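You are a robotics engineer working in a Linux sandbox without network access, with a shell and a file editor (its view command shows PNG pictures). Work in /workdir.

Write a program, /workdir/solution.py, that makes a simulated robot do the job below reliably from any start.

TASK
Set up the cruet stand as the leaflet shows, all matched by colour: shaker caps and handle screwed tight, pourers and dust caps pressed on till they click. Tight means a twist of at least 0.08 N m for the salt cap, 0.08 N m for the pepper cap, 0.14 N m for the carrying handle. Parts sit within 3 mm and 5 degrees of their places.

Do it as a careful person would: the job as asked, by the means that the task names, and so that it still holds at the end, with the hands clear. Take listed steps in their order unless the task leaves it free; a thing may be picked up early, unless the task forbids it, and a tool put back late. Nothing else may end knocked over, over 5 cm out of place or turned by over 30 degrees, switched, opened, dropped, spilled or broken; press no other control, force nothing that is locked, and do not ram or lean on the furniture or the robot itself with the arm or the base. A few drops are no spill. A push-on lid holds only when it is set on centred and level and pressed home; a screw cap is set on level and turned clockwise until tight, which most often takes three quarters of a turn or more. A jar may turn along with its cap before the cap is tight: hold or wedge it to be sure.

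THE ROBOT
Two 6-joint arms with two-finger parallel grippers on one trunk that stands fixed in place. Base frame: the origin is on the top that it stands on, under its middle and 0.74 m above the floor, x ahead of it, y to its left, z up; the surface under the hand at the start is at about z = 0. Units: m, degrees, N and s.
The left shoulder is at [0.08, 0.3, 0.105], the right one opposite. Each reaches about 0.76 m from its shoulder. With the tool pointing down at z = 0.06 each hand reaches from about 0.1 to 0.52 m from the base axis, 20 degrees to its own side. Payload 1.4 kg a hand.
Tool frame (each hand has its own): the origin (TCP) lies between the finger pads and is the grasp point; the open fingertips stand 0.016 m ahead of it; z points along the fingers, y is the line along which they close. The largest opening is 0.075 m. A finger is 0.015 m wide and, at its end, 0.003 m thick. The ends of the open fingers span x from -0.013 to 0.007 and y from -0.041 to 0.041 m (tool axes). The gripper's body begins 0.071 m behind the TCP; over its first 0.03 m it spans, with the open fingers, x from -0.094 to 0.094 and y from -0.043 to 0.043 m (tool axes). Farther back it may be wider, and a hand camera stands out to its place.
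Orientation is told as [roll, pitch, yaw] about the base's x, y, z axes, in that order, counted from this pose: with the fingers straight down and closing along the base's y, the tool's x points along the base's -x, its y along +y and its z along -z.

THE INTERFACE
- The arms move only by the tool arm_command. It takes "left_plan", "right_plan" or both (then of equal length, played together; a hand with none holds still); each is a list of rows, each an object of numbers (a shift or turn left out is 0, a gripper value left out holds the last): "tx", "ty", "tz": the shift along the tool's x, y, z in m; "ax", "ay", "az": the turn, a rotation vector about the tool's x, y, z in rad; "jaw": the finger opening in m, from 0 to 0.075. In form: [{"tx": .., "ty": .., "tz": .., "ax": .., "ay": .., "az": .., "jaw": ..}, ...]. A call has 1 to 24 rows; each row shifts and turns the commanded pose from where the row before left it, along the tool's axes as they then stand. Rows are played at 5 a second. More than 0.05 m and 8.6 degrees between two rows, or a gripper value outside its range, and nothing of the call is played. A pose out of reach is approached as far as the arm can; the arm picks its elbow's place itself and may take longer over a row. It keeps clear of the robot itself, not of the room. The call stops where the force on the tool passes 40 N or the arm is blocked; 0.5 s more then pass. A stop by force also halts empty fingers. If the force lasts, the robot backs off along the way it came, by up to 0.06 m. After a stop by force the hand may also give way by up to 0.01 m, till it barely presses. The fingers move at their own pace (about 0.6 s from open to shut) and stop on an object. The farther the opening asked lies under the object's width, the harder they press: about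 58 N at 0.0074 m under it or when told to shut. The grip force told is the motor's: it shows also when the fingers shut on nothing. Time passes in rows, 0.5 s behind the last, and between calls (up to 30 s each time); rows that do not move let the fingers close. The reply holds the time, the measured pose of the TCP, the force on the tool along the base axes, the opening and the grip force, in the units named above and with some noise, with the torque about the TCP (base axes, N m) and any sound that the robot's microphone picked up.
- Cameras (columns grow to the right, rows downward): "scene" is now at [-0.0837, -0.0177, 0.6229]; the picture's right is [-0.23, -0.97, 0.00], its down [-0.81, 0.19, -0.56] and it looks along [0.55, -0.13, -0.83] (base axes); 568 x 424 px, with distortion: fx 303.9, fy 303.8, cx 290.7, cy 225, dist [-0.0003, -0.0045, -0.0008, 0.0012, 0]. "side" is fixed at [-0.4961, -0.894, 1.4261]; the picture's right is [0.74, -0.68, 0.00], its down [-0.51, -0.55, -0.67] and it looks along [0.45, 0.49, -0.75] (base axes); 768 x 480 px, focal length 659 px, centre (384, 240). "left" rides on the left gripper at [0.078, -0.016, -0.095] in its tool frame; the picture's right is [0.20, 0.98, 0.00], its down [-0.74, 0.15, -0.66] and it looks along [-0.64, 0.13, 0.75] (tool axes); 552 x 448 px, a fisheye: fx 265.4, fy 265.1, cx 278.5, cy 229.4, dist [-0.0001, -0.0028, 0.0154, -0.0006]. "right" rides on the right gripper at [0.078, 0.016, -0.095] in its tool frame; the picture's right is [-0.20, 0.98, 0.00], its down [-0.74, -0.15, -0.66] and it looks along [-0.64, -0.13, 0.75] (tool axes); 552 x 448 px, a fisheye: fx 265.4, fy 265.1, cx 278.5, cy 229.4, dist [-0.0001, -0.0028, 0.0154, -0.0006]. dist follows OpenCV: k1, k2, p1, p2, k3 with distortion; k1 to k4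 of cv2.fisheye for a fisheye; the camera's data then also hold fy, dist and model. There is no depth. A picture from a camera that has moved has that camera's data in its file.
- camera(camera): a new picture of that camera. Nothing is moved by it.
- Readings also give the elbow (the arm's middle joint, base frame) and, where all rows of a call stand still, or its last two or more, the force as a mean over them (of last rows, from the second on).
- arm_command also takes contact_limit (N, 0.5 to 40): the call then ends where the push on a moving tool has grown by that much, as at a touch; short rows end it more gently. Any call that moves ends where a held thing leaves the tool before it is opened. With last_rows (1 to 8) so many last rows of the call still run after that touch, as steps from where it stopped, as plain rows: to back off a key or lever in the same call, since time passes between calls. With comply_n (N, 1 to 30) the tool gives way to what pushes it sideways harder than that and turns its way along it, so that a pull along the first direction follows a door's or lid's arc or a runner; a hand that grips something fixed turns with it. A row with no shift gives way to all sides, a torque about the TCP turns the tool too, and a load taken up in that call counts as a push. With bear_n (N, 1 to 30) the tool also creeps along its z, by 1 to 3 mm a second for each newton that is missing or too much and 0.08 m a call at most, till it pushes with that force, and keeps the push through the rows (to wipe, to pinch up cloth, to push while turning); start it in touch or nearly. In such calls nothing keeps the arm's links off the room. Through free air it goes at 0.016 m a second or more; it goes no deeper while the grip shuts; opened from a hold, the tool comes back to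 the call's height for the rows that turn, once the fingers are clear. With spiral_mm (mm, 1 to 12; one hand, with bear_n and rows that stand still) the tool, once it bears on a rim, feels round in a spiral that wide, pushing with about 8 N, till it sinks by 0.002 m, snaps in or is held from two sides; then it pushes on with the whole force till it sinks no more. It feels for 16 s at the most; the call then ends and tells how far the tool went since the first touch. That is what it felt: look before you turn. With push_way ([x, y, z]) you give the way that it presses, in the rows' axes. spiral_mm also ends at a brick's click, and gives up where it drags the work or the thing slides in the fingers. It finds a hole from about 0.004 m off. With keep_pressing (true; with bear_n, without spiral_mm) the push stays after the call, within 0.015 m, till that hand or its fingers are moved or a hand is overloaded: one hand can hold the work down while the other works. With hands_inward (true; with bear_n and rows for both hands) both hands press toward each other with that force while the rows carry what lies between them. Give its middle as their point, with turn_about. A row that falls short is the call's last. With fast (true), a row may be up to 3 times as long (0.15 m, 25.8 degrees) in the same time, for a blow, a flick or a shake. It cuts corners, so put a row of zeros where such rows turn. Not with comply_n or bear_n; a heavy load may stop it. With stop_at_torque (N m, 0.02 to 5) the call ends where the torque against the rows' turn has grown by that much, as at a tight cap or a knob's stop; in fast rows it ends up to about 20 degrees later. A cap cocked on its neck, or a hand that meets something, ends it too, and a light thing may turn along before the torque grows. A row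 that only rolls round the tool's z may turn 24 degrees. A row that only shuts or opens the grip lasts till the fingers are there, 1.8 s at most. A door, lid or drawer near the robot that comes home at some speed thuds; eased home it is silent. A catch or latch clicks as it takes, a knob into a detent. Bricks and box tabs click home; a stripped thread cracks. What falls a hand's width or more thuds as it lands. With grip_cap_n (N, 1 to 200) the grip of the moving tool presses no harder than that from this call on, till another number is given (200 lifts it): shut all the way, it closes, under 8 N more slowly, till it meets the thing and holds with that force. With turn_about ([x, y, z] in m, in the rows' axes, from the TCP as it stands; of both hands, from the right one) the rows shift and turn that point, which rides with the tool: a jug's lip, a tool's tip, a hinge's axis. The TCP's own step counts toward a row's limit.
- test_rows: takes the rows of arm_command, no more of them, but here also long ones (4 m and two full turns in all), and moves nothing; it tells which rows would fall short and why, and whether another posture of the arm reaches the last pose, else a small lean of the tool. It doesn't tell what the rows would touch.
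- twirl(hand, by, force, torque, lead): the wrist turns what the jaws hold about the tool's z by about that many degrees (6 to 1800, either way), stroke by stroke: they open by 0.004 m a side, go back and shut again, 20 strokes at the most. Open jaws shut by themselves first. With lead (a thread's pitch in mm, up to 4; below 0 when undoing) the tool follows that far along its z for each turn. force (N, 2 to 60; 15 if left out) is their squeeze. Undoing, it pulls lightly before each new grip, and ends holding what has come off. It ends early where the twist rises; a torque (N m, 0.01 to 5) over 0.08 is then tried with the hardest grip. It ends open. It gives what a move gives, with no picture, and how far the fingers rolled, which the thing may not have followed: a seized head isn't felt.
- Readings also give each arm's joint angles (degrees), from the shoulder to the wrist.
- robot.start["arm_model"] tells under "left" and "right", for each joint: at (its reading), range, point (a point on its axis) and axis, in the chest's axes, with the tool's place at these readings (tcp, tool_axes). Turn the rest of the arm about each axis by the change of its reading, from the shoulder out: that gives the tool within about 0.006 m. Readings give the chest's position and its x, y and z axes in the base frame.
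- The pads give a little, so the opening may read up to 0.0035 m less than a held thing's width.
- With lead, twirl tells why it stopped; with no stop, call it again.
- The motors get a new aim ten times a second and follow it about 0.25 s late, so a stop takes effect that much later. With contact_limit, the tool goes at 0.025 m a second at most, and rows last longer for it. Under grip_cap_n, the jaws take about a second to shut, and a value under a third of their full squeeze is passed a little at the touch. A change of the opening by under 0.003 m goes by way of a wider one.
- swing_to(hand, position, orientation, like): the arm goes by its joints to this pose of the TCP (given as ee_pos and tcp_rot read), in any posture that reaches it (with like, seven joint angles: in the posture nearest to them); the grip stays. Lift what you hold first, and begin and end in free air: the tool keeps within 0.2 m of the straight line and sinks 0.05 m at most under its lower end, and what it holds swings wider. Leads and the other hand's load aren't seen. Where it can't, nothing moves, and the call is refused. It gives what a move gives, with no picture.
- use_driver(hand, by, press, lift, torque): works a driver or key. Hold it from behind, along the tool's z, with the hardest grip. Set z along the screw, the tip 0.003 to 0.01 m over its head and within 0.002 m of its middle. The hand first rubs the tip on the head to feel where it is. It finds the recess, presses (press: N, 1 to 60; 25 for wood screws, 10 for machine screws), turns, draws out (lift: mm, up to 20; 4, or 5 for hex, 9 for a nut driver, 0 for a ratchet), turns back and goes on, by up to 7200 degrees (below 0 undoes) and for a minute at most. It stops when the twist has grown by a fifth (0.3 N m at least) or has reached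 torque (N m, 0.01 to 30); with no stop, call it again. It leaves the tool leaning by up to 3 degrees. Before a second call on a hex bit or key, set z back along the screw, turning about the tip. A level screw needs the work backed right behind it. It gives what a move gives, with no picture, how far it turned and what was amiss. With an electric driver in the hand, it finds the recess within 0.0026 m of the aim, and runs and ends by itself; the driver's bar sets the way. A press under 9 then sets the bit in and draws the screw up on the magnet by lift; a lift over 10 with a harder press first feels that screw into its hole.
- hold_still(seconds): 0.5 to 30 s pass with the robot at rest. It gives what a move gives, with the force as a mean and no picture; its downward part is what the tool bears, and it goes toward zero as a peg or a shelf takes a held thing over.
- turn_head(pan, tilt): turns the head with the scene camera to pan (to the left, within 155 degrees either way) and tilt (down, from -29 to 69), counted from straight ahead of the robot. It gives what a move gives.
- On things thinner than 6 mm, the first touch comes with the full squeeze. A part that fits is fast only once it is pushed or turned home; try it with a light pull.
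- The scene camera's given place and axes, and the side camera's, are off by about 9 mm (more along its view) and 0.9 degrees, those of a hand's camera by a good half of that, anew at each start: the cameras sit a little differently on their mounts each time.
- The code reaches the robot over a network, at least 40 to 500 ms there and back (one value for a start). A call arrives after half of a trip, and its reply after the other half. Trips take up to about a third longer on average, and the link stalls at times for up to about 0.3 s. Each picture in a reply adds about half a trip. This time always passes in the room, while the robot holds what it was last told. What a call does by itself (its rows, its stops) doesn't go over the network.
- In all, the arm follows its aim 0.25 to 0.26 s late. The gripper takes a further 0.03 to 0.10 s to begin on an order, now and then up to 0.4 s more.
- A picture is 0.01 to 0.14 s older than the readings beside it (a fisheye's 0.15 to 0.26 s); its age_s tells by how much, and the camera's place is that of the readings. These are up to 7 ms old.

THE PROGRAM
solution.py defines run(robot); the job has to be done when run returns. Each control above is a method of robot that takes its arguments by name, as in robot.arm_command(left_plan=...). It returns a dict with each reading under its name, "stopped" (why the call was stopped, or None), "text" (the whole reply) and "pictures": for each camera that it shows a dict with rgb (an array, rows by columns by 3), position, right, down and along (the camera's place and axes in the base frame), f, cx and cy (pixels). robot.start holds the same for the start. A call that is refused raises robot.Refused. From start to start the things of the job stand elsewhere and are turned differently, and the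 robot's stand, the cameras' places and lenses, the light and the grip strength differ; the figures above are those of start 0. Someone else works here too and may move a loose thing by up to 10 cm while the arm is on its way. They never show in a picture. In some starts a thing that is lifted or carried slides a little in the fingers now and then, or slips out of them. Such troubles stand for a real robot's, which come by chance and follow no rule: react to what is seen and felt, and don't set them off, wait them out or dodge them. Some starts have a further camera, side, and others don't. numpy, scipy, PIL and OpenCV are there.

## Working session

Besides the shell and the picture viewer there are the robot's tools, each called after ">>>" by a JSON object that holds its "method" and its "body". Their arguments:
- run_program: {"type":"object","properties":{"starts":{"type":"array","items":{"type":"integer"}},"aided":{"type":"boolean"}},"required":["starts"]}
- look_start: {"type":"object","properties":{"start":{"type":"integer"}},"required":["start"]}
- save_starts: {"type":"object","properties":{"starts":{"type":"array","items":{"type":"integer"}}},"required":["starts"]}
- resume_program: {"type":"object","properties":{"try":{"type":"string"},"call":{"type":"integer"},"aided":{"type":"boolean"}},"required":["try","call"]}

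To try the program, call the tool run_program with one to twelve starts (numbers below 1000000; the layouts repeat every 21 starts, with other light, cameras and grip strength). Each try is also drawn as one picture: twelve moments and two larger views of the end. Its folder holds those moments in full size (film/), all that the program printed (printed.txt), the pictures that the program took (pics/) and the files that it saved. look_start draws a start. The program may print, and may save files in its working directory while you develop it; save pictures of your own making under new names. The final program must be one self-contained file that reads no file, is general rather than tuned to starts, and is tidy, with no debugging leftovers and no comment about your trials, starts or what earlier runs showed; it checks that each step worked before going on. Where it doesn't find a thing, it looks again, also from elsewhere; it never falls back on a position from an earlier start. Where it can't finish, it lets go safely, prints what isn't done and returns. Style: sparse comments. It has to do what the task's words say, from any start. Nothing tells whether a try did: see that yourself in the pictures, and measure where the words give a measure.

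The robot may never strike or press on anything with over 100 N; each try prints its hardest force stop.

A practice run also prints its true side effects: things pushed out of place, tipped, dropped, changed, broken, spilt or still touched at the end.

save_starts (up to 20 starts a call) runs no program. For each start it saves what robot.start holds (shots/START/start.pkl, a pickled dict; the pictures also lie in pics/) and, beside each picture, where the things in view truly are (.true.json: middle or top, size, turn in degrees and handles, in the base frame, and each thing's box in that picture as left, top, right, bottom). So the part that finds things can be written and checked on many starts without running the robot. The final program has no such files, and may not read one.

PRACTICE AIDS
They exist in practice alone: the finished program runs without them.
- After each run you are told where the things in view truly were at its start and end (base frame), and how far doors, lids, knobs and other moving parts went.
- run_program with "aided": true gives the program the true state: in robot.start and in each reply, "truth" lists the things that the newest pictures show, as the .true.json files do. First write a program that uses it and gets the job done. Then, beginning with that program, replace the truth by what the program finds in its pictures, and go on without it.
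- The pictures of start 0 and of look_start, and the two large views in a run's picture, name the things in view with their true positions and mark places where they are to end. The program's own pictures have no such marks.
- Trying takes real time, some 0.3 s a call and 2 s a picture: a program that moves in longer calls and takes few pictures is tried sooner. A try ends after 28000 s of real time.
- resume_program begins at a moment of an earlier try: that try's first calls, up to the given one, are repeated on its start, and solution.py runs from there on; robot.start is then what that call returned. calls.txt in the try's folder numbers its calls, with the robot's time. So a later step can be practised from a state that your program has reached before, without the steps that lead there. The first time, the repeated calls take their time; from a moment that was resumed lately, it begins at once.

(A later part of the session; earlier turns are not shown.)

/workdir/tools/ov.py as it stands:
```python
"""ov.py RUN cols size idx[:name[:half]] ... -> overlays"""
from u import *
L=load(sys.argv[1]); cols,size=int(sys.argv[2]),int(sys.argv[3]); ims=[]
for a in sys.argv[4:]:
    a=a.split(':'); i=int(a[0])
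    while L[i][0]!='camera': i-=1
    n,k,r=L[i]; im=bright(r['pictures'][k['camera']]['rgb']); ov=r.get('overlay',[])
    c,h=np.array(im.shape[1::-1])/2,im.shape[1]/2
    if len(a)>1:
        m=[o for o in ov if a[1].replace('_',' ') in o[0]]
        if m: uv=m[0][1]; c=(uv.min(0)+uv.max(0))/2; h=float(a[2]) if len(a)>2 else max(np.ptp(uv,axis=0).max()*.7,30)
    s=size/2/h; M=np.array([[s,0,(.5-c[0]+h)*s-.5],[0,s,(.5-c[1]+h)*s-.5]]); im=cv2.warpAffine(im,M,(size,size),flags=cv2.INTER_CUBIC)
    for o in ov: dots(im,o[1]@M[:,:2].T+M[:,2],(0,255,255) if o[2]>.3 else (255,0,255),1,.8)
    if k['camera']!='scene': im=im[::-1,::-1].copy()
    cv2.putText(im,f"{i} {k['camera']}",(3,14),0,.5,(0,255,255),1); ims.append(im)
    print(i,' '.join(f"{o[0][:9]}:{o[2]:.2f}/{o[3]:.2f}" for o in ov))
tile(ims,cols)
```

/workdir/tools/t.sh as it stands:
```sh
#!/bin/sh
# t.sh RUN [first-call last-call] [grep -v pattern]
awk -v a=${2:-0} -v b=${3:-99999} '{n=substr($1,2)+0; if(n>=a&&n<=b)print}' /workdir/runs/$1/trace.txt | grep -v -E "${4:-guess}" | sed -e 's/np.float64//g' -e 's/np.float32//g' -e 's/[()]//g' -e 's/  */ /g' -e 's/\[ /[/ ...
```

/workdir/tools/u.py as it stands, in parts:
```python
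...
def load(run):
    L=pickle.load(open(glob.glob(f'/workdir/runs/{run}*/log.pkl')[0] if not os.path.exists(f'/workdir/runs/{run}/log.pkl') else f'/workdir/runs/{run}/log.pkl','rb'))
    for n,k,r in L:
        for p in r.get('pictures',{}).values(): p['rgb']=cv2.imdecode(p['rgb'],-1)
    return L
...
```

>>> {"method": "run_program", "body": {"starts": [44,45,48,55], "aided": true}}

```text
start 44: the program ran to its end; ended at 2086 s after 1080 calls; force stops 0; side effects: none; picture: runs/018_start44/film.png
truly, at the start (base frame, m): oil cruet middle [0.419, 0.158, 0.071], turned -109.0 degrees; vinegar cruet middle [0.392, -0.205, 0.071], turned -124.0 degrees; salt shaker middle [0.305, 0.187, 0.047], turned -86.0 degrees; pepper shaker middle [0.302, -0.204, 0.047], turned 169.0 degrees; oil pourer middle [0.407, 0.303, 0.039], turned 52.0 degrees; oil dust cap middle [0.242, 0.257, 0.023], turned 115.0 degrees; vinegar pourer middle [0.344, -0.27, 0.039], turned -25.0 degrees; vinegar dust cap middle [0.266, -0.359, 0.023], turned 33.0 degrees; salt cap middle [0.177, 0.091, 0.02], turned -176.0 degrees; pepper cap middle [0.124, -0.174, 0.008], turned 162.0 degrees; carrying handle middle [0.183, -0.59, 0.006], turned -180.0 degrees; cruet base middle [0.357, -0.038, 0.032], turned -90.0 degrees; cruet board middle [0.317, -0.038, 0.019], turned -90.0 degrees; red striped towel middle [0.305, 0.582, 0.019], its own corners [[0.279, 0.669, 0.013], [0.214, 0.549, 0.001], [0.292, 0.473, 0.002], [0.478, 0.622, 0.002]], 31% lying open; cruet leaflet middle [0.607, -0.038, 0.133], turned -90.0 degrees
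truly, at the end (base frame, m): oil cruet middle [0.394, 0.021, 0.081], turned 90.0 degrees; vinegar cruet middle [0.393, -0.094, 0.081], turned -180.0 degrees; salt shaker middle [0.318, 0.021, 0.057], turned 176.0 degrees; pepper shaker middle [0.318, -0.095, 0.057], turned 176.0 degrees; oil pourer middle [0.394, 0.021, 0.153], turned 4.0 degrees; oil dust cap middle [0.394, 0.021, 0.177], turned 61.0 degrees; vinegar pourer middle [0.393, -0.094, 0.153], turned 3.0 degrees; vinegar dust cap middle [0.393, -0.094, 0.177], turned 105.0 degrees; salt cap middle [0.318, 0.021, 0.087], turned -14.0 degrees; pepper cap middle [0.318, -0.095, 0.087], turned -43.0 degrees; carrying handle middle [0.358, -0.037, 0.141], turned -76.0 degrees; red striped towel middle [0.305, 0.582, 0.019], its own corners [[0.279, 0.669, 0.013], [0.214, 0.549, 0.001], [0.292, 0.473, 0.002], [0.478, 0.622, 0.002]], 31% lying open; green napkin middle [0.049, 0.633, 0.02], its own corners [[0.071, 0.618, 0.001], [0.033, 0.513, 0.001], [0.096, 0.593, 0.011], [0.032, 0.777, 0.001]], 18% lying open
oil cruet: the left arm was stopped on its way
the left arm was stopped on its way
the oil cruet is not seen where it should be
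oil cruet: the left hand cannot reach there
The cruet stand is set up.

start 45: the program ran to its end; ended at 1920 s after 1018 calls; force stops 0; side effects: none; picture: runs/018_start45/film.png
truly, at the start (base frame, m): oil cruet middle [0.481, 0.122, 0.071], turned -76.0 degrees; vinegar cruet middle [0.416, -0.237, 0.071], turned -118.0 degrees; salt shaker middle [0.353, 0.141, 0.047], turned -26.0 degrees; pepper shaker middle [0.35, -0.27, 0.047], turned -177.0 degrees; oil pourer middle [0.417, 0.248, 0.039], turned -175.0 degrees; oil dust cap middle [0.332, 0.23, 0.023], turned 15.0 degrees; vinegar pourer middle [0.427, -0.373, 0.041], turned -90.0 degrees; vinegar dust cap middle [0.29, -0.359, 0.023], turned -111.0 degrees; salt cap middle [0.272, 0.05, 0.02], turned -170.0 degrees; pepper cap middle [0.171, -0.212, 0.008], turned 12.0 degrees; carrying handle middle [0.205, -0.44, 0.113], turned -153.0 degrees; cruet base middle [0.407, -0.088, 0.032], turned -90.0 degrees; cruet board middle [0.367, -0.088, 0.019], turned -90.0 degrees; red striped towel middle [0.355, 0.532, 0.019], its own corners [[0.329, 0.619, 0.013], [0.264, 0.499, 0.001], [0.342, 0.423, 0.002], [0.528, 0.572, 0.002]], 31% lying open; cruet leaflet middle [0.659, -0.172, 0.133], turned -90.0 degrees; green napkin middle [0.099, 0.583, 0.02], its own corners [[0.121, 0.568, 0.001], [0.083, 0.463, 0.001], [0.146, 0.543, 0.011], [0.082, 0.727, 0.001]], 18% lying open
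truly, at the end (base frame, m): oil cruet middle [0.444, -0.029, 0.081], turned -91.0 degrees; vinegar cruet middle [0.443, -0.145, 0.081], turned -90.0 degrees; salt shaker middle [0.368, -0.028, 0.057], turned -94.0 degrees; pepper shaker middle [0.368, -0.144, 0.057], turned 176.0 degrees; oil pourer middle [0.444, -0.029, 0.153], turned 158.0 degrees; oil dust cap middle [0.444, -0.029, 0.177], turned -5.0 degrees; vinegar pourer middle [0.443, -0.145, 0.153], turned -46.0 degrees; vinegar dust cap middle [0.443, -0.145, 0.177], turned -64.0 degrees; salt cap middle [0.368, -0.028, 0.087], turned -39.0 degrees; pepper cap middle [0.368, -0.144, 0.087], turned -138.0 degrees; carrying handle middle [0.408, -0.087, 0.141], turned -100.0 degrees; red striped towel middle [0.355, 0.532, 0.019], its own corners [[0.329, 0.619, 0.013], [0.264, 0.499, 0.001], [0.342, 0.423, 0.002], [0.528, 0.572, 0.002]], 31% lying open; green napkin middle [0.099, 0.583, 0.02], its own corners [[0.121, 0.568, 0.001], [0.083, 0.463, 0.001], [0.146, 0.543, 0.011], [0.082, 0.727, 0.001]], 18% lying open; cruet board middle [0.367, -0.088, 0.019], turned -90.0 degrees; cruet base middle [0.408, -0.087, 0.032], turned -90.0 degrees
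The cruet stand is set up.

start 48: the program ran to its end; ended at 1888 s after 1082 calls; force stops 0; side effects: none; picture: runs/018_start48/film.png
truly, at the start (base frame, m): oil cruet middle [0.482, 0.129, 0.071], turned 162.0 degrees; vinegar cruet middle [0.415, -0.247, 0.071], turned 26.0 degrees; salt shaker middle [0.328, 0.081, 0.047], turned 139.0 degrees; pepper shaker middle [0.347, -0.278, 0.047], turned -90.0 degrees; oil pourer middle [0.447, 0.266, 0.039], turned -22.0 degrees; oil dust cap middle [0.279, 0.187, 0.023], turned 8.0 degrees; vinegar pourer middle [0.477, -0.317, 0.039], turned 10.0 degrees; vinegar dust cap middle [0.308, -0.324, 0.023], turned -96.0 degrees; salt cap middle [0.218, 0.126, 0.02], turned 58.0 degrees; pepper cap middle [0.222, -0.213, 0.02], turned -60.0 degrees; carrying handle middle [0.077, -0.432, 0.007], turned 94.0 degrees; cruet board middle [0.367, -0.088, 0.019], turned -90.0 degrees; cruet base middle [0.407, -0.088, 0.032], turned -90.0 degrees; red striped towel middle [0.355, 0.532, 0.019], its own corners [[0.329, 0.619, 0.013], [0.264, 0.499, 0.001], [0.342, 0.423, 0.002], [0.528, 0.572, 0.002]], 31% lying open; cruet leaflet middle [0.66, -0.103, 0.133], turned -91.0 degrees; green napkin middle [0.099, 0.583, 0.02], its own corners [[0.121, 0.568, 0.001], [0.083, 0.463, 0.001], [0.146, 0.543, 0.011], [0.082, 0.727, 0.001]], 18% lying open
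truly, at the end (base frame, m): oil cruet middle [0.444, -0.03, 0.081], turned -180.0 degrees; vinegar cruet middle [0.444, -0.144, 0.081], turned 0.0 degrees; salt shaker middle [0.368, -0.029, 0.057], turned 177.0 degrees; pepper shaker middle [0.368, -0.145, 0.057], turned -94.0 degrees; oil pourer middle [0.444, -0.03, 0.153], turned -63.0 degrees; oil dust cap middle [0.444, -0.03, 0.177], turned -26.0 degrees; vinegar pourer middle [0.444, -0.144, 0.153], turned 36.0 degrees; vinegar dust cap middle [0.444, -0.144, 0.177], turned -67.0 degrees; salt cap middle [0.368, -0.029, 0.087], turned -145.0 degrees; pepper cap middle [0.368, -0.145, 0.087], turned 106.0 degrees; carrying handle middle [0.408, -0.087, 0.141], turned -64.0 degrees; red striped towel middle [0.355, 0.532, 0.019], its own corners [[0.329, 0.619, 0.013], [0.264, 0.499, 0.001], [0.342, 0.423, 0.002], [0.528, 0.572, 0.002]], 31% lying open; green napkin middle [0.099, 0.583, 0.02], its own corners [[0.121, 0.568, 0.001], [0.083, 0.463, 0.001], [0.146, 0.543, 0.011], [0.082, 0.727, 0.001]], 18% lying open; cruet board middle [0.367, -0.088, 0.019], turned -90.0 degrees; cruet base middle [0.408, -0.087, 0.032], turned -90.0 degrees
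oil cruet: the left hand cannot reach there
The cruet stand is set up.

start 55: the program ran to its end; ended at 1970 s after 1091 calls; force stops 0; side effects: none; picture: runs/018_start55/film.png
truly, at the start (base frame, m): oil cruet middle [0.447, 0.202, 0.071], turned -90.0 degrees; vinegar cruet middle [0.406, -0.159, 0.071], turned -14.0 degrees; salt shaker middle [0.361, 0.152, 0.047], turned 109.0 degrees; pepper shaker middle [0.347, -0.178, 0.047], turned -90.0 degrees; oil pourer middle [0.478, 0.288, 0.039], turned -134.0 degrees; oil dust cap middle [0.273, 0.226, 0.023], turned 105.0 degrees; vinegar pourer middle [0.464, -0.238, 0.039], turned -49.0 degrees; vinegar dust cap middle [0.307, -0.258, 0.023], turned -90.0 degrees; salt cap middle [0.146, 0.145, 0.008], turned -156.0 degrees; pepper cap middle [0.189, -0.124, 0.015], turned -133.0 degrees; carrying handle middle [0.291, -0.393, 0.113], turned 109.0 degrees; cruet base middle [0.407, 0.012, 0.032], turned -90.0 degrees; cruet board middle [0.367, 0.012, 0.019], turned -90.0 degrees; red striped towel middle [0.355, 0.632, 0.019], its own corners [[0.329, 0.719, 0.013], [0.264, 0.599, 0.001], [0.342, 0.523, 0.002], [0.528, 0.672, 0.002]], 31% lying open; cruet leaflet middle [0.653, 0.005, 0.133], turned -92.0 degrees
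truly, at the end (base frame, m): oil cruet middle [0.443, 0.071, 0.081], turned -90.0 degrees; vinegar cruet middle [0.443, -0.045, 0.081], turned 0.0 degrees; salt shaker middle [0.368, 0.071, 0.057], turned 176.0 degrees; pepper shaker middle [0.367, -0.045, 0.057], turned -94.0 degrees; oil pourer middle [0.443, 0.071, 0.153], turned -161.0 degrees; oil dust cap middle [0.443, 0.071, 0.177], turned 77.0 degrees; vinegar pourer middle [0.443, -0.045, 0.153], turned -24.0 degrees; vinegar dust cap middle [0.443, -0.045, 0.177], turned -56.0 degrees; salt cap middle [0.368, 0.071, 0.087], turned -157.0 degrees; pepper cap middle [0.367, -0.045, 0.087], turned -98.0 degrees; carrying handle middle [0.407, 0.013, 0.141], turned -149.0 degrees; red striped towel middle [0.355, 0.632, 0.019], its own corners [[0.329, 0.719, 0.013], [0.264, 0.599, 0.001], [0.342, 0.523, 0.002], [0.528, 0.672, 0.002]], 31% lying open; green napkin middle [0.099, 0.683, 0.02], its own corners [[0.121, 0.668, 0.001], [0.083, 0.563, 0.001], [0.146, 0.643, 0.011], [0.082, 0.827, 0.001]], 18% lying open
The cruet stand is set up.
```

```bash
cd /workdir; cp solution.py old/solution_018_dev.py; mkdir -p old/src_018; cp src/*.py old/src_018/; head -1 runs/018_start44/trace.txt; for s in 44 45 48 55; do echo "== $s"; sh tools/t.sh 018_start$s | grep -E "examined|TROUBLE|visit|viewpoint|POOR|TEXT" | grep -v "TEXT snap" | cut -c1-150 | head -48; done
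```

```text
env {'OPENBLAS_NUM_THREADS': '1', 'OMP_NUM_THREADS': '1'}
== 44
[10 14s] examined oct:2 vct:1 ssr:2 psr:2 opr:0 vpr:1 scp:0 pcp:2 odcp:3 vdcp:1 che:57 cpu6
[12 23s] examined oct*2 vct*2 ssr*2 psr*3 opr*3 vpr:1 scp:1 pcp:2 odcp*2 vdcp:1 che*5 cpu10
[14 30s] examined oct*3 vct*2 ssr*1 psr*3 opr*3 vpr:1 scp*1 pcp:3 odcp*2 vdcp:2 che*5 cpu12
[17 39s] examined oct*3 vct*1 ssr*2 psr*2 opr*3 vpr:1 scp*1 pcp:2 odcp*2 vdcp:4 che*4 cpu14
[19 44s] examined oct*3 vct*2 ssr*1 psr*1 opr*3 vpr*1 scp*1 pcp*3 odcp*2 vdcp*2 che*4 cpu16
[37 78s] no viewpoint right 1 
[440 839s] TROUBLE the left arm was stopped on its way 
[456 869s] examined oct:5 vct*1 ssr*1 psr*1 opr*4 vpr*1 scp*1 pcp*1 odcp*4 vdcp*2 che*3 cpu61
[456 869s] visit oil cruet [219.4 116.6 31] 
[459 876s] examined oct*4 vct*2 ssr*1 psr*1 opr*4 vpr*1 scp*1 pcp*1 odcp*3 vdcp*2 che*3 cpu62
[468 894s] TEXT left hand out of reach, approached as far as the arm can: row 4 row 4: the arm would meet the robot's body; s 
[471 897s] TEXT left hand out of reach, approached as far as the arm can: row 2 row 2: the arm would meet the robot's body; s 
[472 897s] TROUBLE the left hand cannot reach there 
[481 916s] examined oct:5 vct*2 ssr*1 psr*1 opr*2 vpr*1 scp*1 pcp*1 odcp*3 vdcp*2 che*3 cpu65
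[481 916s] visit oil cruet [216.2 115.9 30.6] 
[484 922s] examined oct*2 vct*1 ssr*1 psr*1 opr*2 vpr*2 scp*1 pcp*1 odcp*2 vdcp*2 che*3 cpu66
[1079 2083s] examined oct*0 vct*1 ssr*1 psr*1 opr*1 vpr*1 scp*1 pcp*0 odcp*1 vdcp*1 che*0 cpu161
== 45
[10 13s] examined oct:2 vct:2 ssr:1 psr:1 opr:1 vpr:4 scp:1 pcp:1 odcp:2 vdcp:2 che:1201/t95 cpu6
[12 23s] examined oct*3 vct:5 ssr*2 psr*2 opr*3 vpr*2 scp:1 pcp:2 odcp:3 vdcp:2 che:1202/t95 cpu11
[14 32s] examined oct*3 vct*2 ssr*2 psr*2 opr*3 vpr*1 scp:1 pcp:2 odcp:3 vdcp:2 che:-- cpu14
[17 40s] examined oct*3 vct*2 ssr*2 psr*1 opr*3 vpr*3 scp:1 pcp:2 odcp:3 vdcp:2 che:-- cpu15
[19 45s] examined oct*2 vct*1 ssr*2 psr*1 opr*3 vpr*2 scp:1 pcp:2 odcp:3 vdcp*2 che:247/t88 cpu17
[19 45s] visit carrying handle [406.4 -521 10.1] 
[19 45s] no viewpoint right 1 
[21 49s] examined oct*2 vct*1 ssr*2 psr*1 opr*3 vpr*2 scp:1 pcp:2 odcp:3 vdcp*2 che*3 cpu18
[21 49s] visit salt cap [270.8 47.7 19.7] 
[24 58s] examined oct*2 vct*1 ssr*2 psr*1 opr*3 vpr*2 scp:1 pcp:3 odcp:3 vdcp*2 che*3 cpu20
[24 58s] visit pepper cap [165.5 -217.4 7.4] 
[27 68s] examined oct*2 vct*1 ssr*2 psr*1 opr*3 vpr*2 scp:1 pcp:2 odcp:3 vdcp*2 che*3 cpu22
[27 68s] visit oil dust cap [337 227.1 21.2] 
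[30 77s] examined oct*2 vct*1 ssr*2 psr*1 opr*3 vpr*2 scp*1 pcp:1 odcp*3 vdcp*2 che*3 cpu24
[30 77s] visit pepper cap [165.2 -215.7 7.4] 
[34 89s] examined oct*2 vct*1 ssr*2 psr*1 opr*3 vpr*2 scp*1 pcp:2 odcp*3 vdcp*2 che*2 cpu25
[34 89s] visit pepper cap [163.5 -215.2 7.3] 
[37 98s] examined oct*2 vct*1 ssr*2 psr*1 opr*3 vpr*2 scp*1 pcp:2 odcp*3 vdcp*2 che*2 cpu27
[56 129s] no viewpoint right 1 
[1012 1904s] examined oct*0 vct*1 ssr*1 psr*1 opr*1 vpr*1 scp*1 pcp:2 odcp*0 vdcp*1 che*0 cpu153
[1012 1904s] visit pepper cap [380.9 -149.3 85.7] 
[1015 1911s] examined oct*0 vct*1 ssr*1 psr*1 opr*1 vpr*1 scp*1 pcp*1 odcp*0 vdcp*1 che*0 cpu155
== 48
[10 12s] examined oct:2 vct:3 ssr:1 psr:2 opr:1 vpr:-- scp:1 pcp:1 odcp:1 vdcp:2 che:-- cpu6
[12 19s] examined oct:2 vct:1 ssr:1 psr:2 opr:1 vpr:1 scp:2 pcp:2 odcp:2 vdcp:2 che:635/t8 cpu10
[14 28s] examined oct*3 vct*2 ssr*1 psr*2 opr*3 vpr:1 scp:2 pcp:2 odcp:2 vdcp:2 che:185/t8 cpu15
[16 35s] examined oct*3 vct*2 ssr*1 psr*3 opr*3 vpr:1 scp:2 pcp:2 odcp*2 vdcp:3 che:188/t11 cpu19
[19 44s] examined oct*3 vct*1 ssr*1 psr*2 opr*3 vpr*2 scp:2 pcp:2 odcp*2 vdcp*2 che:188/t8 cpu21
[21 50s] examined oct*3 vct*1 ssr*1 psr*1 opr*3 vpr*1 scp:2 pcp*1 odcp*2 vdcp*2 che:6 cpu23
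[21 50s] visit carrying handle [85.3 -433.5 12.9] 
[24 58s] examined oct*3 vct*1 ssr*1 psr*1 opr*3 vpr*1 scp:2 pcp*1 odcp*2 vdcp*2 che*5 cpu24
[24 58s] visit salt cap [220 126.7 18.8] 
[28 70s] examined oct*3 vct*2 ssr*1 psr*2 opr*3 vpr*1 scp*2 pcp*1 odcp*2 vdcp*2 che*5 cpu25
[423 736s] TROUBLE the left hand cannot reach there 
[436 754s] examined oct:2 vct*1 ssr*1 psr*1 opr*4 vpr*1 scp*1 pcp*0 odcp*4 vdcp*2 che*6 cpu66
[436 754s] visit oil cruet [487.7 125.9 68.9] 
[439 760s] examined oct*1 vct*1 ssr*1 psr*1 opr*3 vpr*1 scp*1 pcp*0 odcp*3 vdcp*2 che*7 cpu67
[837 1397s] POOR VIEW 0 0.41 
[852 1427s] POOR VIEW 0 0.41 
[953 1639s] POOR VIEW 0 0.42 
[1081 1886s] examined oct*0 vct*1 ssr*1 psr*1 opr*1 vpr*1 scp*1 pcp*1 odcp*0 vdcp*1 che*1 cpu181
== 55
[10 13s] examined oct:1 vct:1 ssr:1 psr:2 opr:1 vpr:1 scp:3/t-180 pcp:2 odcp:1 vdcp:2 che:4 cpu6
[12 22s] examined oct*2 vct*3 ssr:1 psr*2 opr*3 vpr:2 scp:3/t-180 pcp:2 odcp:2 vdcp:2 che*10 cpu10
[14 28s] examined oct*3 vct*3 ssr:2 psr*3 opr*3 vpr:2 scp:2/t-180 pcp:2 odcp*2 vdcp:2 che*11 cpu12
[17 36s] examined oct*2 vct*1 ssr*0 psr*1 opr*3 vpr*2 scp:3/t-180 pcp:2 odcp*2 vdcp*2 che*8 cpu14
[19 43s] examined oct*2 vct*1 ssr*0 psr*1 opr*3 vpr*3 scp:3/t-180 pcp:3 odcp*2 vdcp*2 che*7 cpu16
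[19 43s] visit salt cap [141.1 142.1 7.5] 
[22 54s] examined oct*2 vct*1 ssr*0 psr*1 opr*3 vpr*3 scp*4 pcp:5 odcp*2 vdcp*2 che*7 cpu18
[22 54s] visit pepper cap [180.8 -129 10.6] 
[25 64s] examined oct*2 vct*1 ssr*1 psr*1 opr*3 vpr*3 scp*3 pcp*4 odcp*2 vdcp*2 che*7 cpu20
[728 1256s] POOR VIEW 0 0.37 
[734 1271s] POOR VIEW 0 0.40 
[1090 1967s] examined oct*1 vct*0 ssr*1 psr*1 opr*0 vpr*1 scp*1 pcp*1 odcp*0 vdcp*1 che*1 cpu176
```

View /workdir/runs/018_start44/film.png

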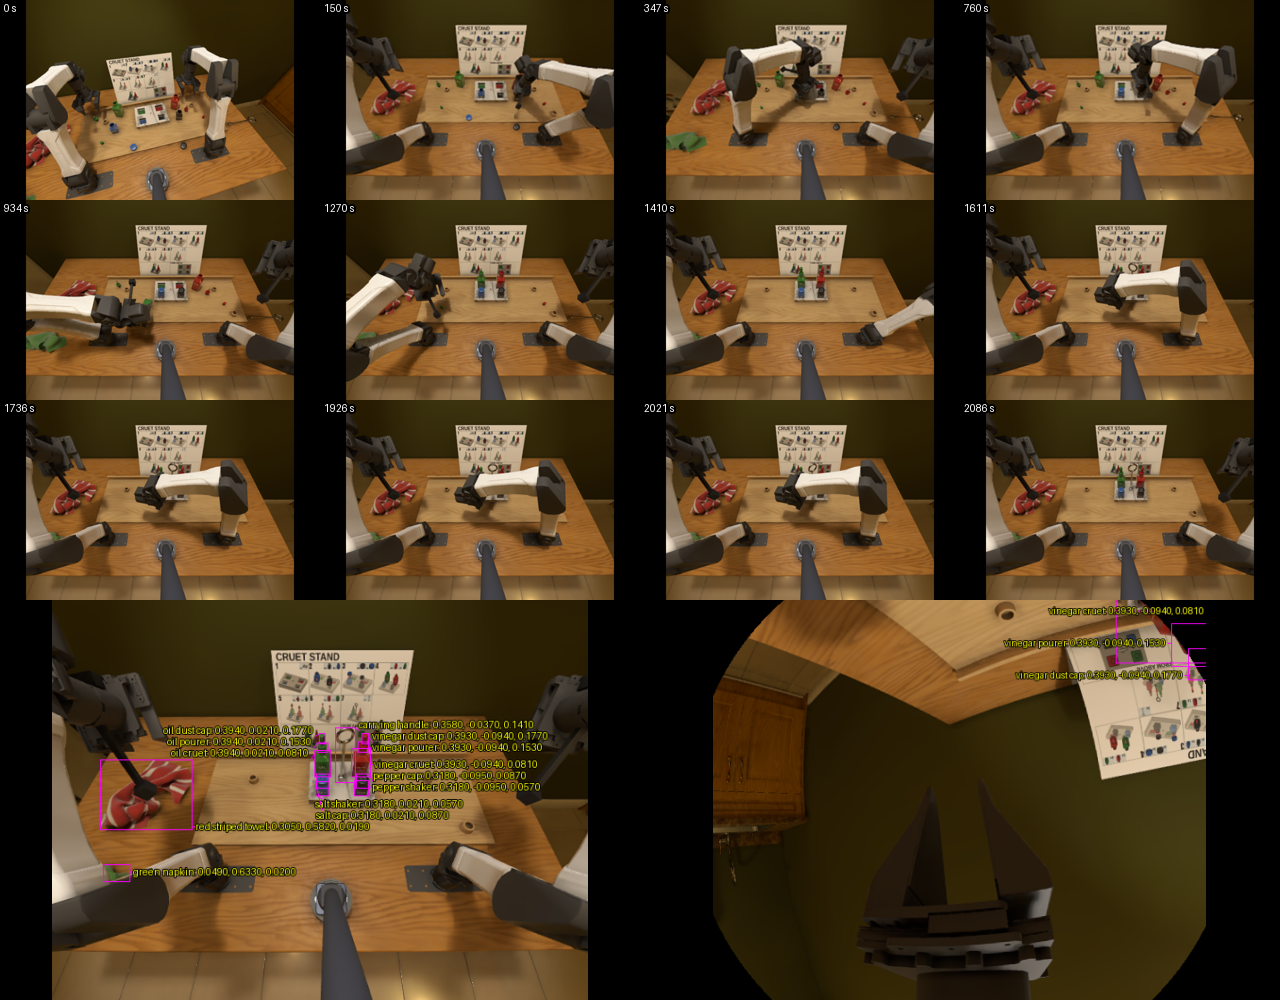

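```bash
cd /workdir; sh tools/t.sh 018_start44 415 530 "guess|try|handle \[" | cut -c1-200; echo; sh tools/t.sh 018_start48 412 450 "guess|try|handle \["
```

```text
[415 798s] turn 120 lag 1.3 M 0.2 w 34.2 | est [-0.2 -0.1 1.9] t0.2 y174.0 true [1 -1 1] t1 y146
[416 801s] turn 150 lag 2.9 M 0.6 w 33.9 | est [-0.2 -0.1 1.9] t0.2 y174.0 true [0 0 1] t0 y140
[417 802s] turn 155 lag 2.3 M 0.4 w 34.2 | est [-0.2 -0.1 1.9] t0.2 y174.0 true [0 0 1] t0 y140
[422 808s] sees pepper cap [0.56, 0.97, 1.0] 
[422 808s] stroke done True | est [0 -0.1 1] t0.1 y18.6 true [0 0 -0] t0 y141
[422 808s] DONE | est [0 -0.1 1] t0.1 y18.6 true [0 0 -0] t0 y141
[422 808s] == oil cruet 
[422 808s] pick left 20 55.0 
[426 815s] sees oil cruet [0.54, 0.79, 1.0, 0.57, 1.0, 1.0] 
[429 820s] sees oil cruet [0.59, 0.62, 1.0] 
[431 823s] sees oil cruet [0.55, 0.79, 0.76] 
[431 823s] reach miss [2.9 0.5 3.5] 
[434 827s] sees oil cruet [0.58, 0.8, 0.74] 
[434 827s] reach miss [-0.1 0.4 0.6] 
[435 829s] width 45.6 46.0 
[437 831s] sees oil cruet [0.65, 0.82, 0.7] 
[437 831s] hold changed [-0.6 -0.2 -0.1] 0.4 
[440 839s] TROUBLE the left arm was stopped on its way 
[445 848s] sees oil cruet [0.38, 0.31, 0.38] 
[445 848s] hold changed [-29.6 0 15] 21.7 
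[452 861s] sees oil cruet [0.16, 0.05, 1.0, 0.17, 0.58, 0.51] 
[456 869s] base 0.90 
[456 869s] examined oct:5 vct*1 ssr*1 psr*1 opr*4 vpr*1 scp*1 pcp*1 odcp*4 vdcp*2 che*3 cpu61
[456 869s] visit oil cruet [219.4 116.6 31] 
[459 876s] examined oct*4 vct*2 ssr*1 psr*1 opr*4 vpr*1 scp*1 pcp*1 odcp*3 vdcp*2 che*3 cpu62
[460 878s] == oil cruet 
[460 878s] pick left 50 66.0 
[464 888s] sees oil cruet [0.78, 1.0, 1.0, 0.53, 0.65, 0.47] 
[467 892s] sees oil cruet [0.73, 1.0, 1.0] 
[468 894s] TEXT left hand out of reach, approached as far as the arm can: row 4 row 4: the arm would meet the robot's body; s 
[469 894s] sees oil cruet [0.71, 0.99, 1.0] 
[469 894s] reach miss [2.5 -1.1 31.2] 
[471 897s] TEXT left hand out of reach, approached as far as the arm can: row 2 row 2: the arm would meet the robot's body; s 
[472 897s] sees oil cruet [0.72, 0.99, 1.0] 
[472 897s] reach miss [1.4 -2.7 28.1] 
[472 897s] TROUBLE the left hand cannot reach there 
[481 916s] base 0.89 
[481 916s] examined oct:5 vct*2 ssr*1 psr*1 opr*2 vpr*1 scp*1 pcp*1 odcp*3 vdcp*2 che*3 cpu65
[481 916s] visit oil cruet [216.2 115.9 30.6] 
[484 922s] examined oct*2 vct*1 ssr*1 psr*1 opr*2 vpr*2 scp*1 pcp*1 odcp*2 vdcp*2 che*3 cpu66
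[485 925s] == oil cruet 
[485 925s] pick left 50 66.0 
[489 933s] sees oil cruet [0.79, 1.0, 1.0, 0.66, 0.62, 0.45] 
[492 937s] sees oil cruet [0.67, 1.0, 1.0] 
[494 941s] sees oil cruet [0.53, 0.98, 0.93] 
[494 941s] reach miss [-2.1 -2.5 0.6] 
[495 944s] width 45.9 46.0 
[497 946s] sees oil cruet [0.5, 0.98, 0.84] 
[497 946s] hold changed [-0 0.5 -0.3] 2.2 
[501 960s] sees oil cruet [0.7, 0.73, 0.87] 
[501 960s] hold changed [1.3 -0.5 -1.1] 1.7 
[503 960s] sees base [0.8, 1.0, 0.32, 0.73, 0.96, 0.72] 
[509 972s] sees oil cruet [0.65, 0.65, 0.74, 0.64, 0.9, 0.88] 
[509 972s] hold changed [0.1 0.1 -0.5] 1.2 
[515 981s] sees oil cruet [0.66, 0.64, 0.61, 0.66, 0.92, 0.87] 
[515 981s] hold changed [0 -0 0.1] 0.1 
[518 985s] sees oil cruet [0.62, 0.54, 0.66, 0.67, 0.91, 0.85] 
[518 985s] hold changed [0.2 -0 -0.3] 0.1 
[519 990s] in 8 | est [-0.4 -1.1 14.2] t0.6 y0.1 true [0 -1 14] t1 y-180
[522 993s] sees oil cruet [0.53, 0.26, 0.35, 0.66, 0.89, 0.62] 
[522 993s] hold changed [-0.4 0.1 0.5] 0.3 
[522 993s] down | est [-0.5 0.9 0.4] t0.2 y0.4 true [0 1 0] t0 y-180
[527 999s] sees oil cruet [0.86, 0.87, 0.53, 0.75, 0.92, 0.75] 
[527 999s] released | est [-0.4 0.8 0.3] t0.5 y0.3 true [0 1 0] t0 y-180
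[527 999s] DONE | est [-0.4 0.8 0.3] t0.5 y0.3 true [0 1 0] t0 y-180
[527 999s] == vinegar cruet 
[527 999s] pick right 10 55.0 

[413 722s] sees oil cruet [0.5, 0.92, 0.96, 0.54, 0.99, 1.0] 
[416 727s] sees oil cruet [0.52, 0.7, 1.0] 
[418 730s] sees oil cruet [0.58, 0.69, 0.86] 
[418 730s] reach miss [2.5 1.8 4.1] 
[420 732s] sees oil cruet [0.56, 0.69, 0.87] 
[420 732s] reach miss [1.7 1.4 0.7] 
[421 734s] width 45.6 46.0 
[423 736s] sees oil cruet [0.68, 0.79, 0.79] 
[423 736s] hold changed [0.4 -0.3 -0.8] 2.1 
[423 736s] TROUBLE the left hand cannot reach there 
[426 739s] sees oil cruet [0.66, 0.8, 0.81] 
[426 739s] hold changed [0.1 -0 -0.1] 0.1 
[432 747s] sees oil cruet [0.64, 0.75, 1.0, 0.47, 0.89, 0.49] 
[436 754s] base 0.87 
[436 754s] examined oct:2 vct*1 ssr*1 psr*1 opr*4 vpr*1 scp*1 pcp*0 odcp*4 vdcp*2 che*6 cpu66
[436 754s] visit oil cruet [487.7 125.9 68.9] 
[439 760s] examined oct*1 vct*1 ssr*1 psr*1 opr*3 vpr*1 scp*1 pcp*0 odcp*3 vdcp*2 che*7 cpu67
[440 762s] == oil cruet 
[440 762s] pick left 40 55.0 
[443 765s] sees oil cruet [0.63, 0.89, 0.73, 0.61, 0.98, 1.0] 
[446 769s] sees oil cruet [0.65, 0.86, 1.0] 
[448 772s] sees oil cruet [0.6, 0.94, 0.83] 
[448 772s] reach miss [-3 2.6 1.5] 
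[450 775s] sees oil cruet [0.61, 0.92, 0.85] 
[450 775s] reach miss [-0.1 1.1 0.7] 
```

```bash
cd /workdir/tools; cat > calls.py <<'E'
"""calls.py RUN a b side [thing]: joints, forces, truth per call"""
from u import *
L=pickle.load(open(f'/workdir/runs/{sys.argv[1]}/log.pkl','rb')); side=sys.argv[4]; name=' '.join(sys.argv[5:])
for i in range(int(sys.argv[2]),int(sys.argv[3])+1):
    n,k,r=L[i]; t=[x for x in r.get('truth',[]) if x['name']==name]
    s=f"{i} {n} {k.get('camera','')}{len(k.get(side+'_plan',[])) or ''} "
    if side+'_ee_pos' in r: s+=f"{r['time_s']:.0f}s p{np.array(r[side+'_ee_pos'])*1000} q{np.array(r[side+'_joint angles'])[[0,1,3,4,5,6]]} F{r[side+'_wrist_force']} w{r[side+'_width']*1000:.1f} {r.get('stopped') or ''} {r.get('heard') or ''}"
    if t: s+=f" T{np.array(t[0]['centre'])*1000} t{t[0].get('tilt')}"
    print(' '.join(s.split()))
E
python3 calls.py 018_start44 435 453 left oil cruet; python3 ov.py 018_start44 3 400 437 445 452 456
```

```text
435 arm_command 1 829s p[415.5 152.1 85.2] q[ 22.8 12.6 100.4 42.8 91.7 4.8] F[0.9, -0.4, 5.2] w45.6 T[419. 158. 71.] t0
436 arm_command 6 831s p[413.2 152.9 107.6] q[22.8 12.4 95.3 49.1 91.7 4.7] F[-0.8, 1.2, -5.7] w45.6 T[417. 159. 92.] t1
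437 camera left T[417. 159. 93.] t1
438 arm_command 13 836s p[389.5 48.6 145.2] q[ 41.4 26.4 67.1 71.6 109.3 37.8] F[-6.0, 13.2, 0.2] w25.5 T[403. 78. 76.] t15
439 swing_to 837s p[389.9 51.6 145.8] q[ 41.2 26.4 67.1 72. 109.7 37.8] F[-2.7, 3.2, 0.3] w25.5 T[403. 78. 76.] t15
440 arm_command 7 839s p[389.3 48.4 145.6] q[ 41.4 26.4 67.1 71.7 109.3 38. ] F[-3.9, 12.9, -0.1] w25.5 T[403. 77. 76.] t15
441 arm_command 9 842s p[417. 129.9 144.1] q[24. 9. 92.8 48.2 88.2 6.8] F[2.3, -6.1, 10.2] w25.2 T[420. 127. 73.] t5
442 swing_to 842s p[417. 128.1 145.8] q[24.1 9. 92.7 48.2 87.9 6.7] F[-1.0, 0.6, -0.8] w25.2 T[420. 127. 73.] t5
443 arm_command 6 844s p[417.2 130.5 143.2] q[23.9 9.1 93. 48.1 88.1 6.4] F[-4.7, -3.0, 8.1] w25.2 T[421. 127. 72.] t5
444 arm_command 15 848s p[197.2 103.8 135.3] q[ 59.9 -21.5 120.7 57.6 106.4 39.4] F[-0.4, 1.8, 12.4] w25.2 T[240. 111. 72.] t35
445 camera left T[238. 112. 72.] t37
446 arm_command 24 855s p[153. 112.1 76. ] q[ 84.3 -33.2 144.3 45.3 128.4 59.4] F[1.7, -0.5, 3.8] w25.2 T[225. 112. 47.] t80
447 arm_command 2 856s p[152.5 112.2 74.4] q[ 84.5 -33.3 144.7 45. 128.6 59.8] F[1.0, -2.1, 4.7] w25.2 T[225. 112. 47.] t80
448 arm_command 4 858s p[152. 112.3 73.9] q[ 84.6 -33.3 144.8 45. 128.5 59.8] F[1.1, -2.2, 1.9] w25.2 T[225. 112. 47.] t81
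449 arm_command 1 859s p[151.8 113.1 73.8] q[ 84.6 -33.2 144.8 45.2 128.5 59.8] F[2.4, 0.8, 0.9] w60.0 T[221. 111. 35.] t90
450 arm_command 7 861s p[121.8 124. 97.6] q[ 94.8 -33.2 138. 61.1 130.6 72.4] F[4.7, 1.8, -4.3] w60.0 T[221. 111. 35.] t90
451 camera left T[221. 111. 35.] t90
452 camera scene T[221. 111. 35.] t90
453 arm_command 7 864s p[121. 130.2 216.8] q[ 99.8 -35.6 113.8 82.8 135.7 77.8] F[4.2, -0.1, -2.4] w60.0 T[221. 111. 35.] t90
437 base:0.87/1.00 oil cruet:0.65/0.82 oil poure:0.72/0.93
445 board:0.67/0.00 base:0.79/1.00 salt shak:0.75/0.90 pepper sh:0.69/0.86 salt cap:0.68/0.98 pepper ca:0.66/0.78 oil cruet:0.38/0.31 vinegar c:0.76/0.93 oil poure:0.74/0.76 vinegar p:0.80/0.70 oil dust :0.87/1.00 vinegar d:0.83/1.00
452 board:0.75/0.00 base:0.84/1.00 salt shak:0.92/0.95 salt cap:0.78/0.49 pepper ca:0.76/0.90 oil cruet:0.17/0.58 vinegar c:0.65/0.96 oil poure:0.66/0.73 vinegar p:0.68/0.70 vinegar d:0.81/1.00 carrying :0.60/0.54
456 board:0.64/0.00 base:0.84/1.00 salt shak:0.91/0.96 salt cap:0.82/0.52 pepper ca:0.74/0.92 oil cruet:0.73/1.00 vinegar c:0.65/0.95 oil poure:0.70/0.74 vinegar p:0.71/0.71 oil dust :0.80/1.00 vinegar d:0.82/1.00 carrying :0.59/0.55
```

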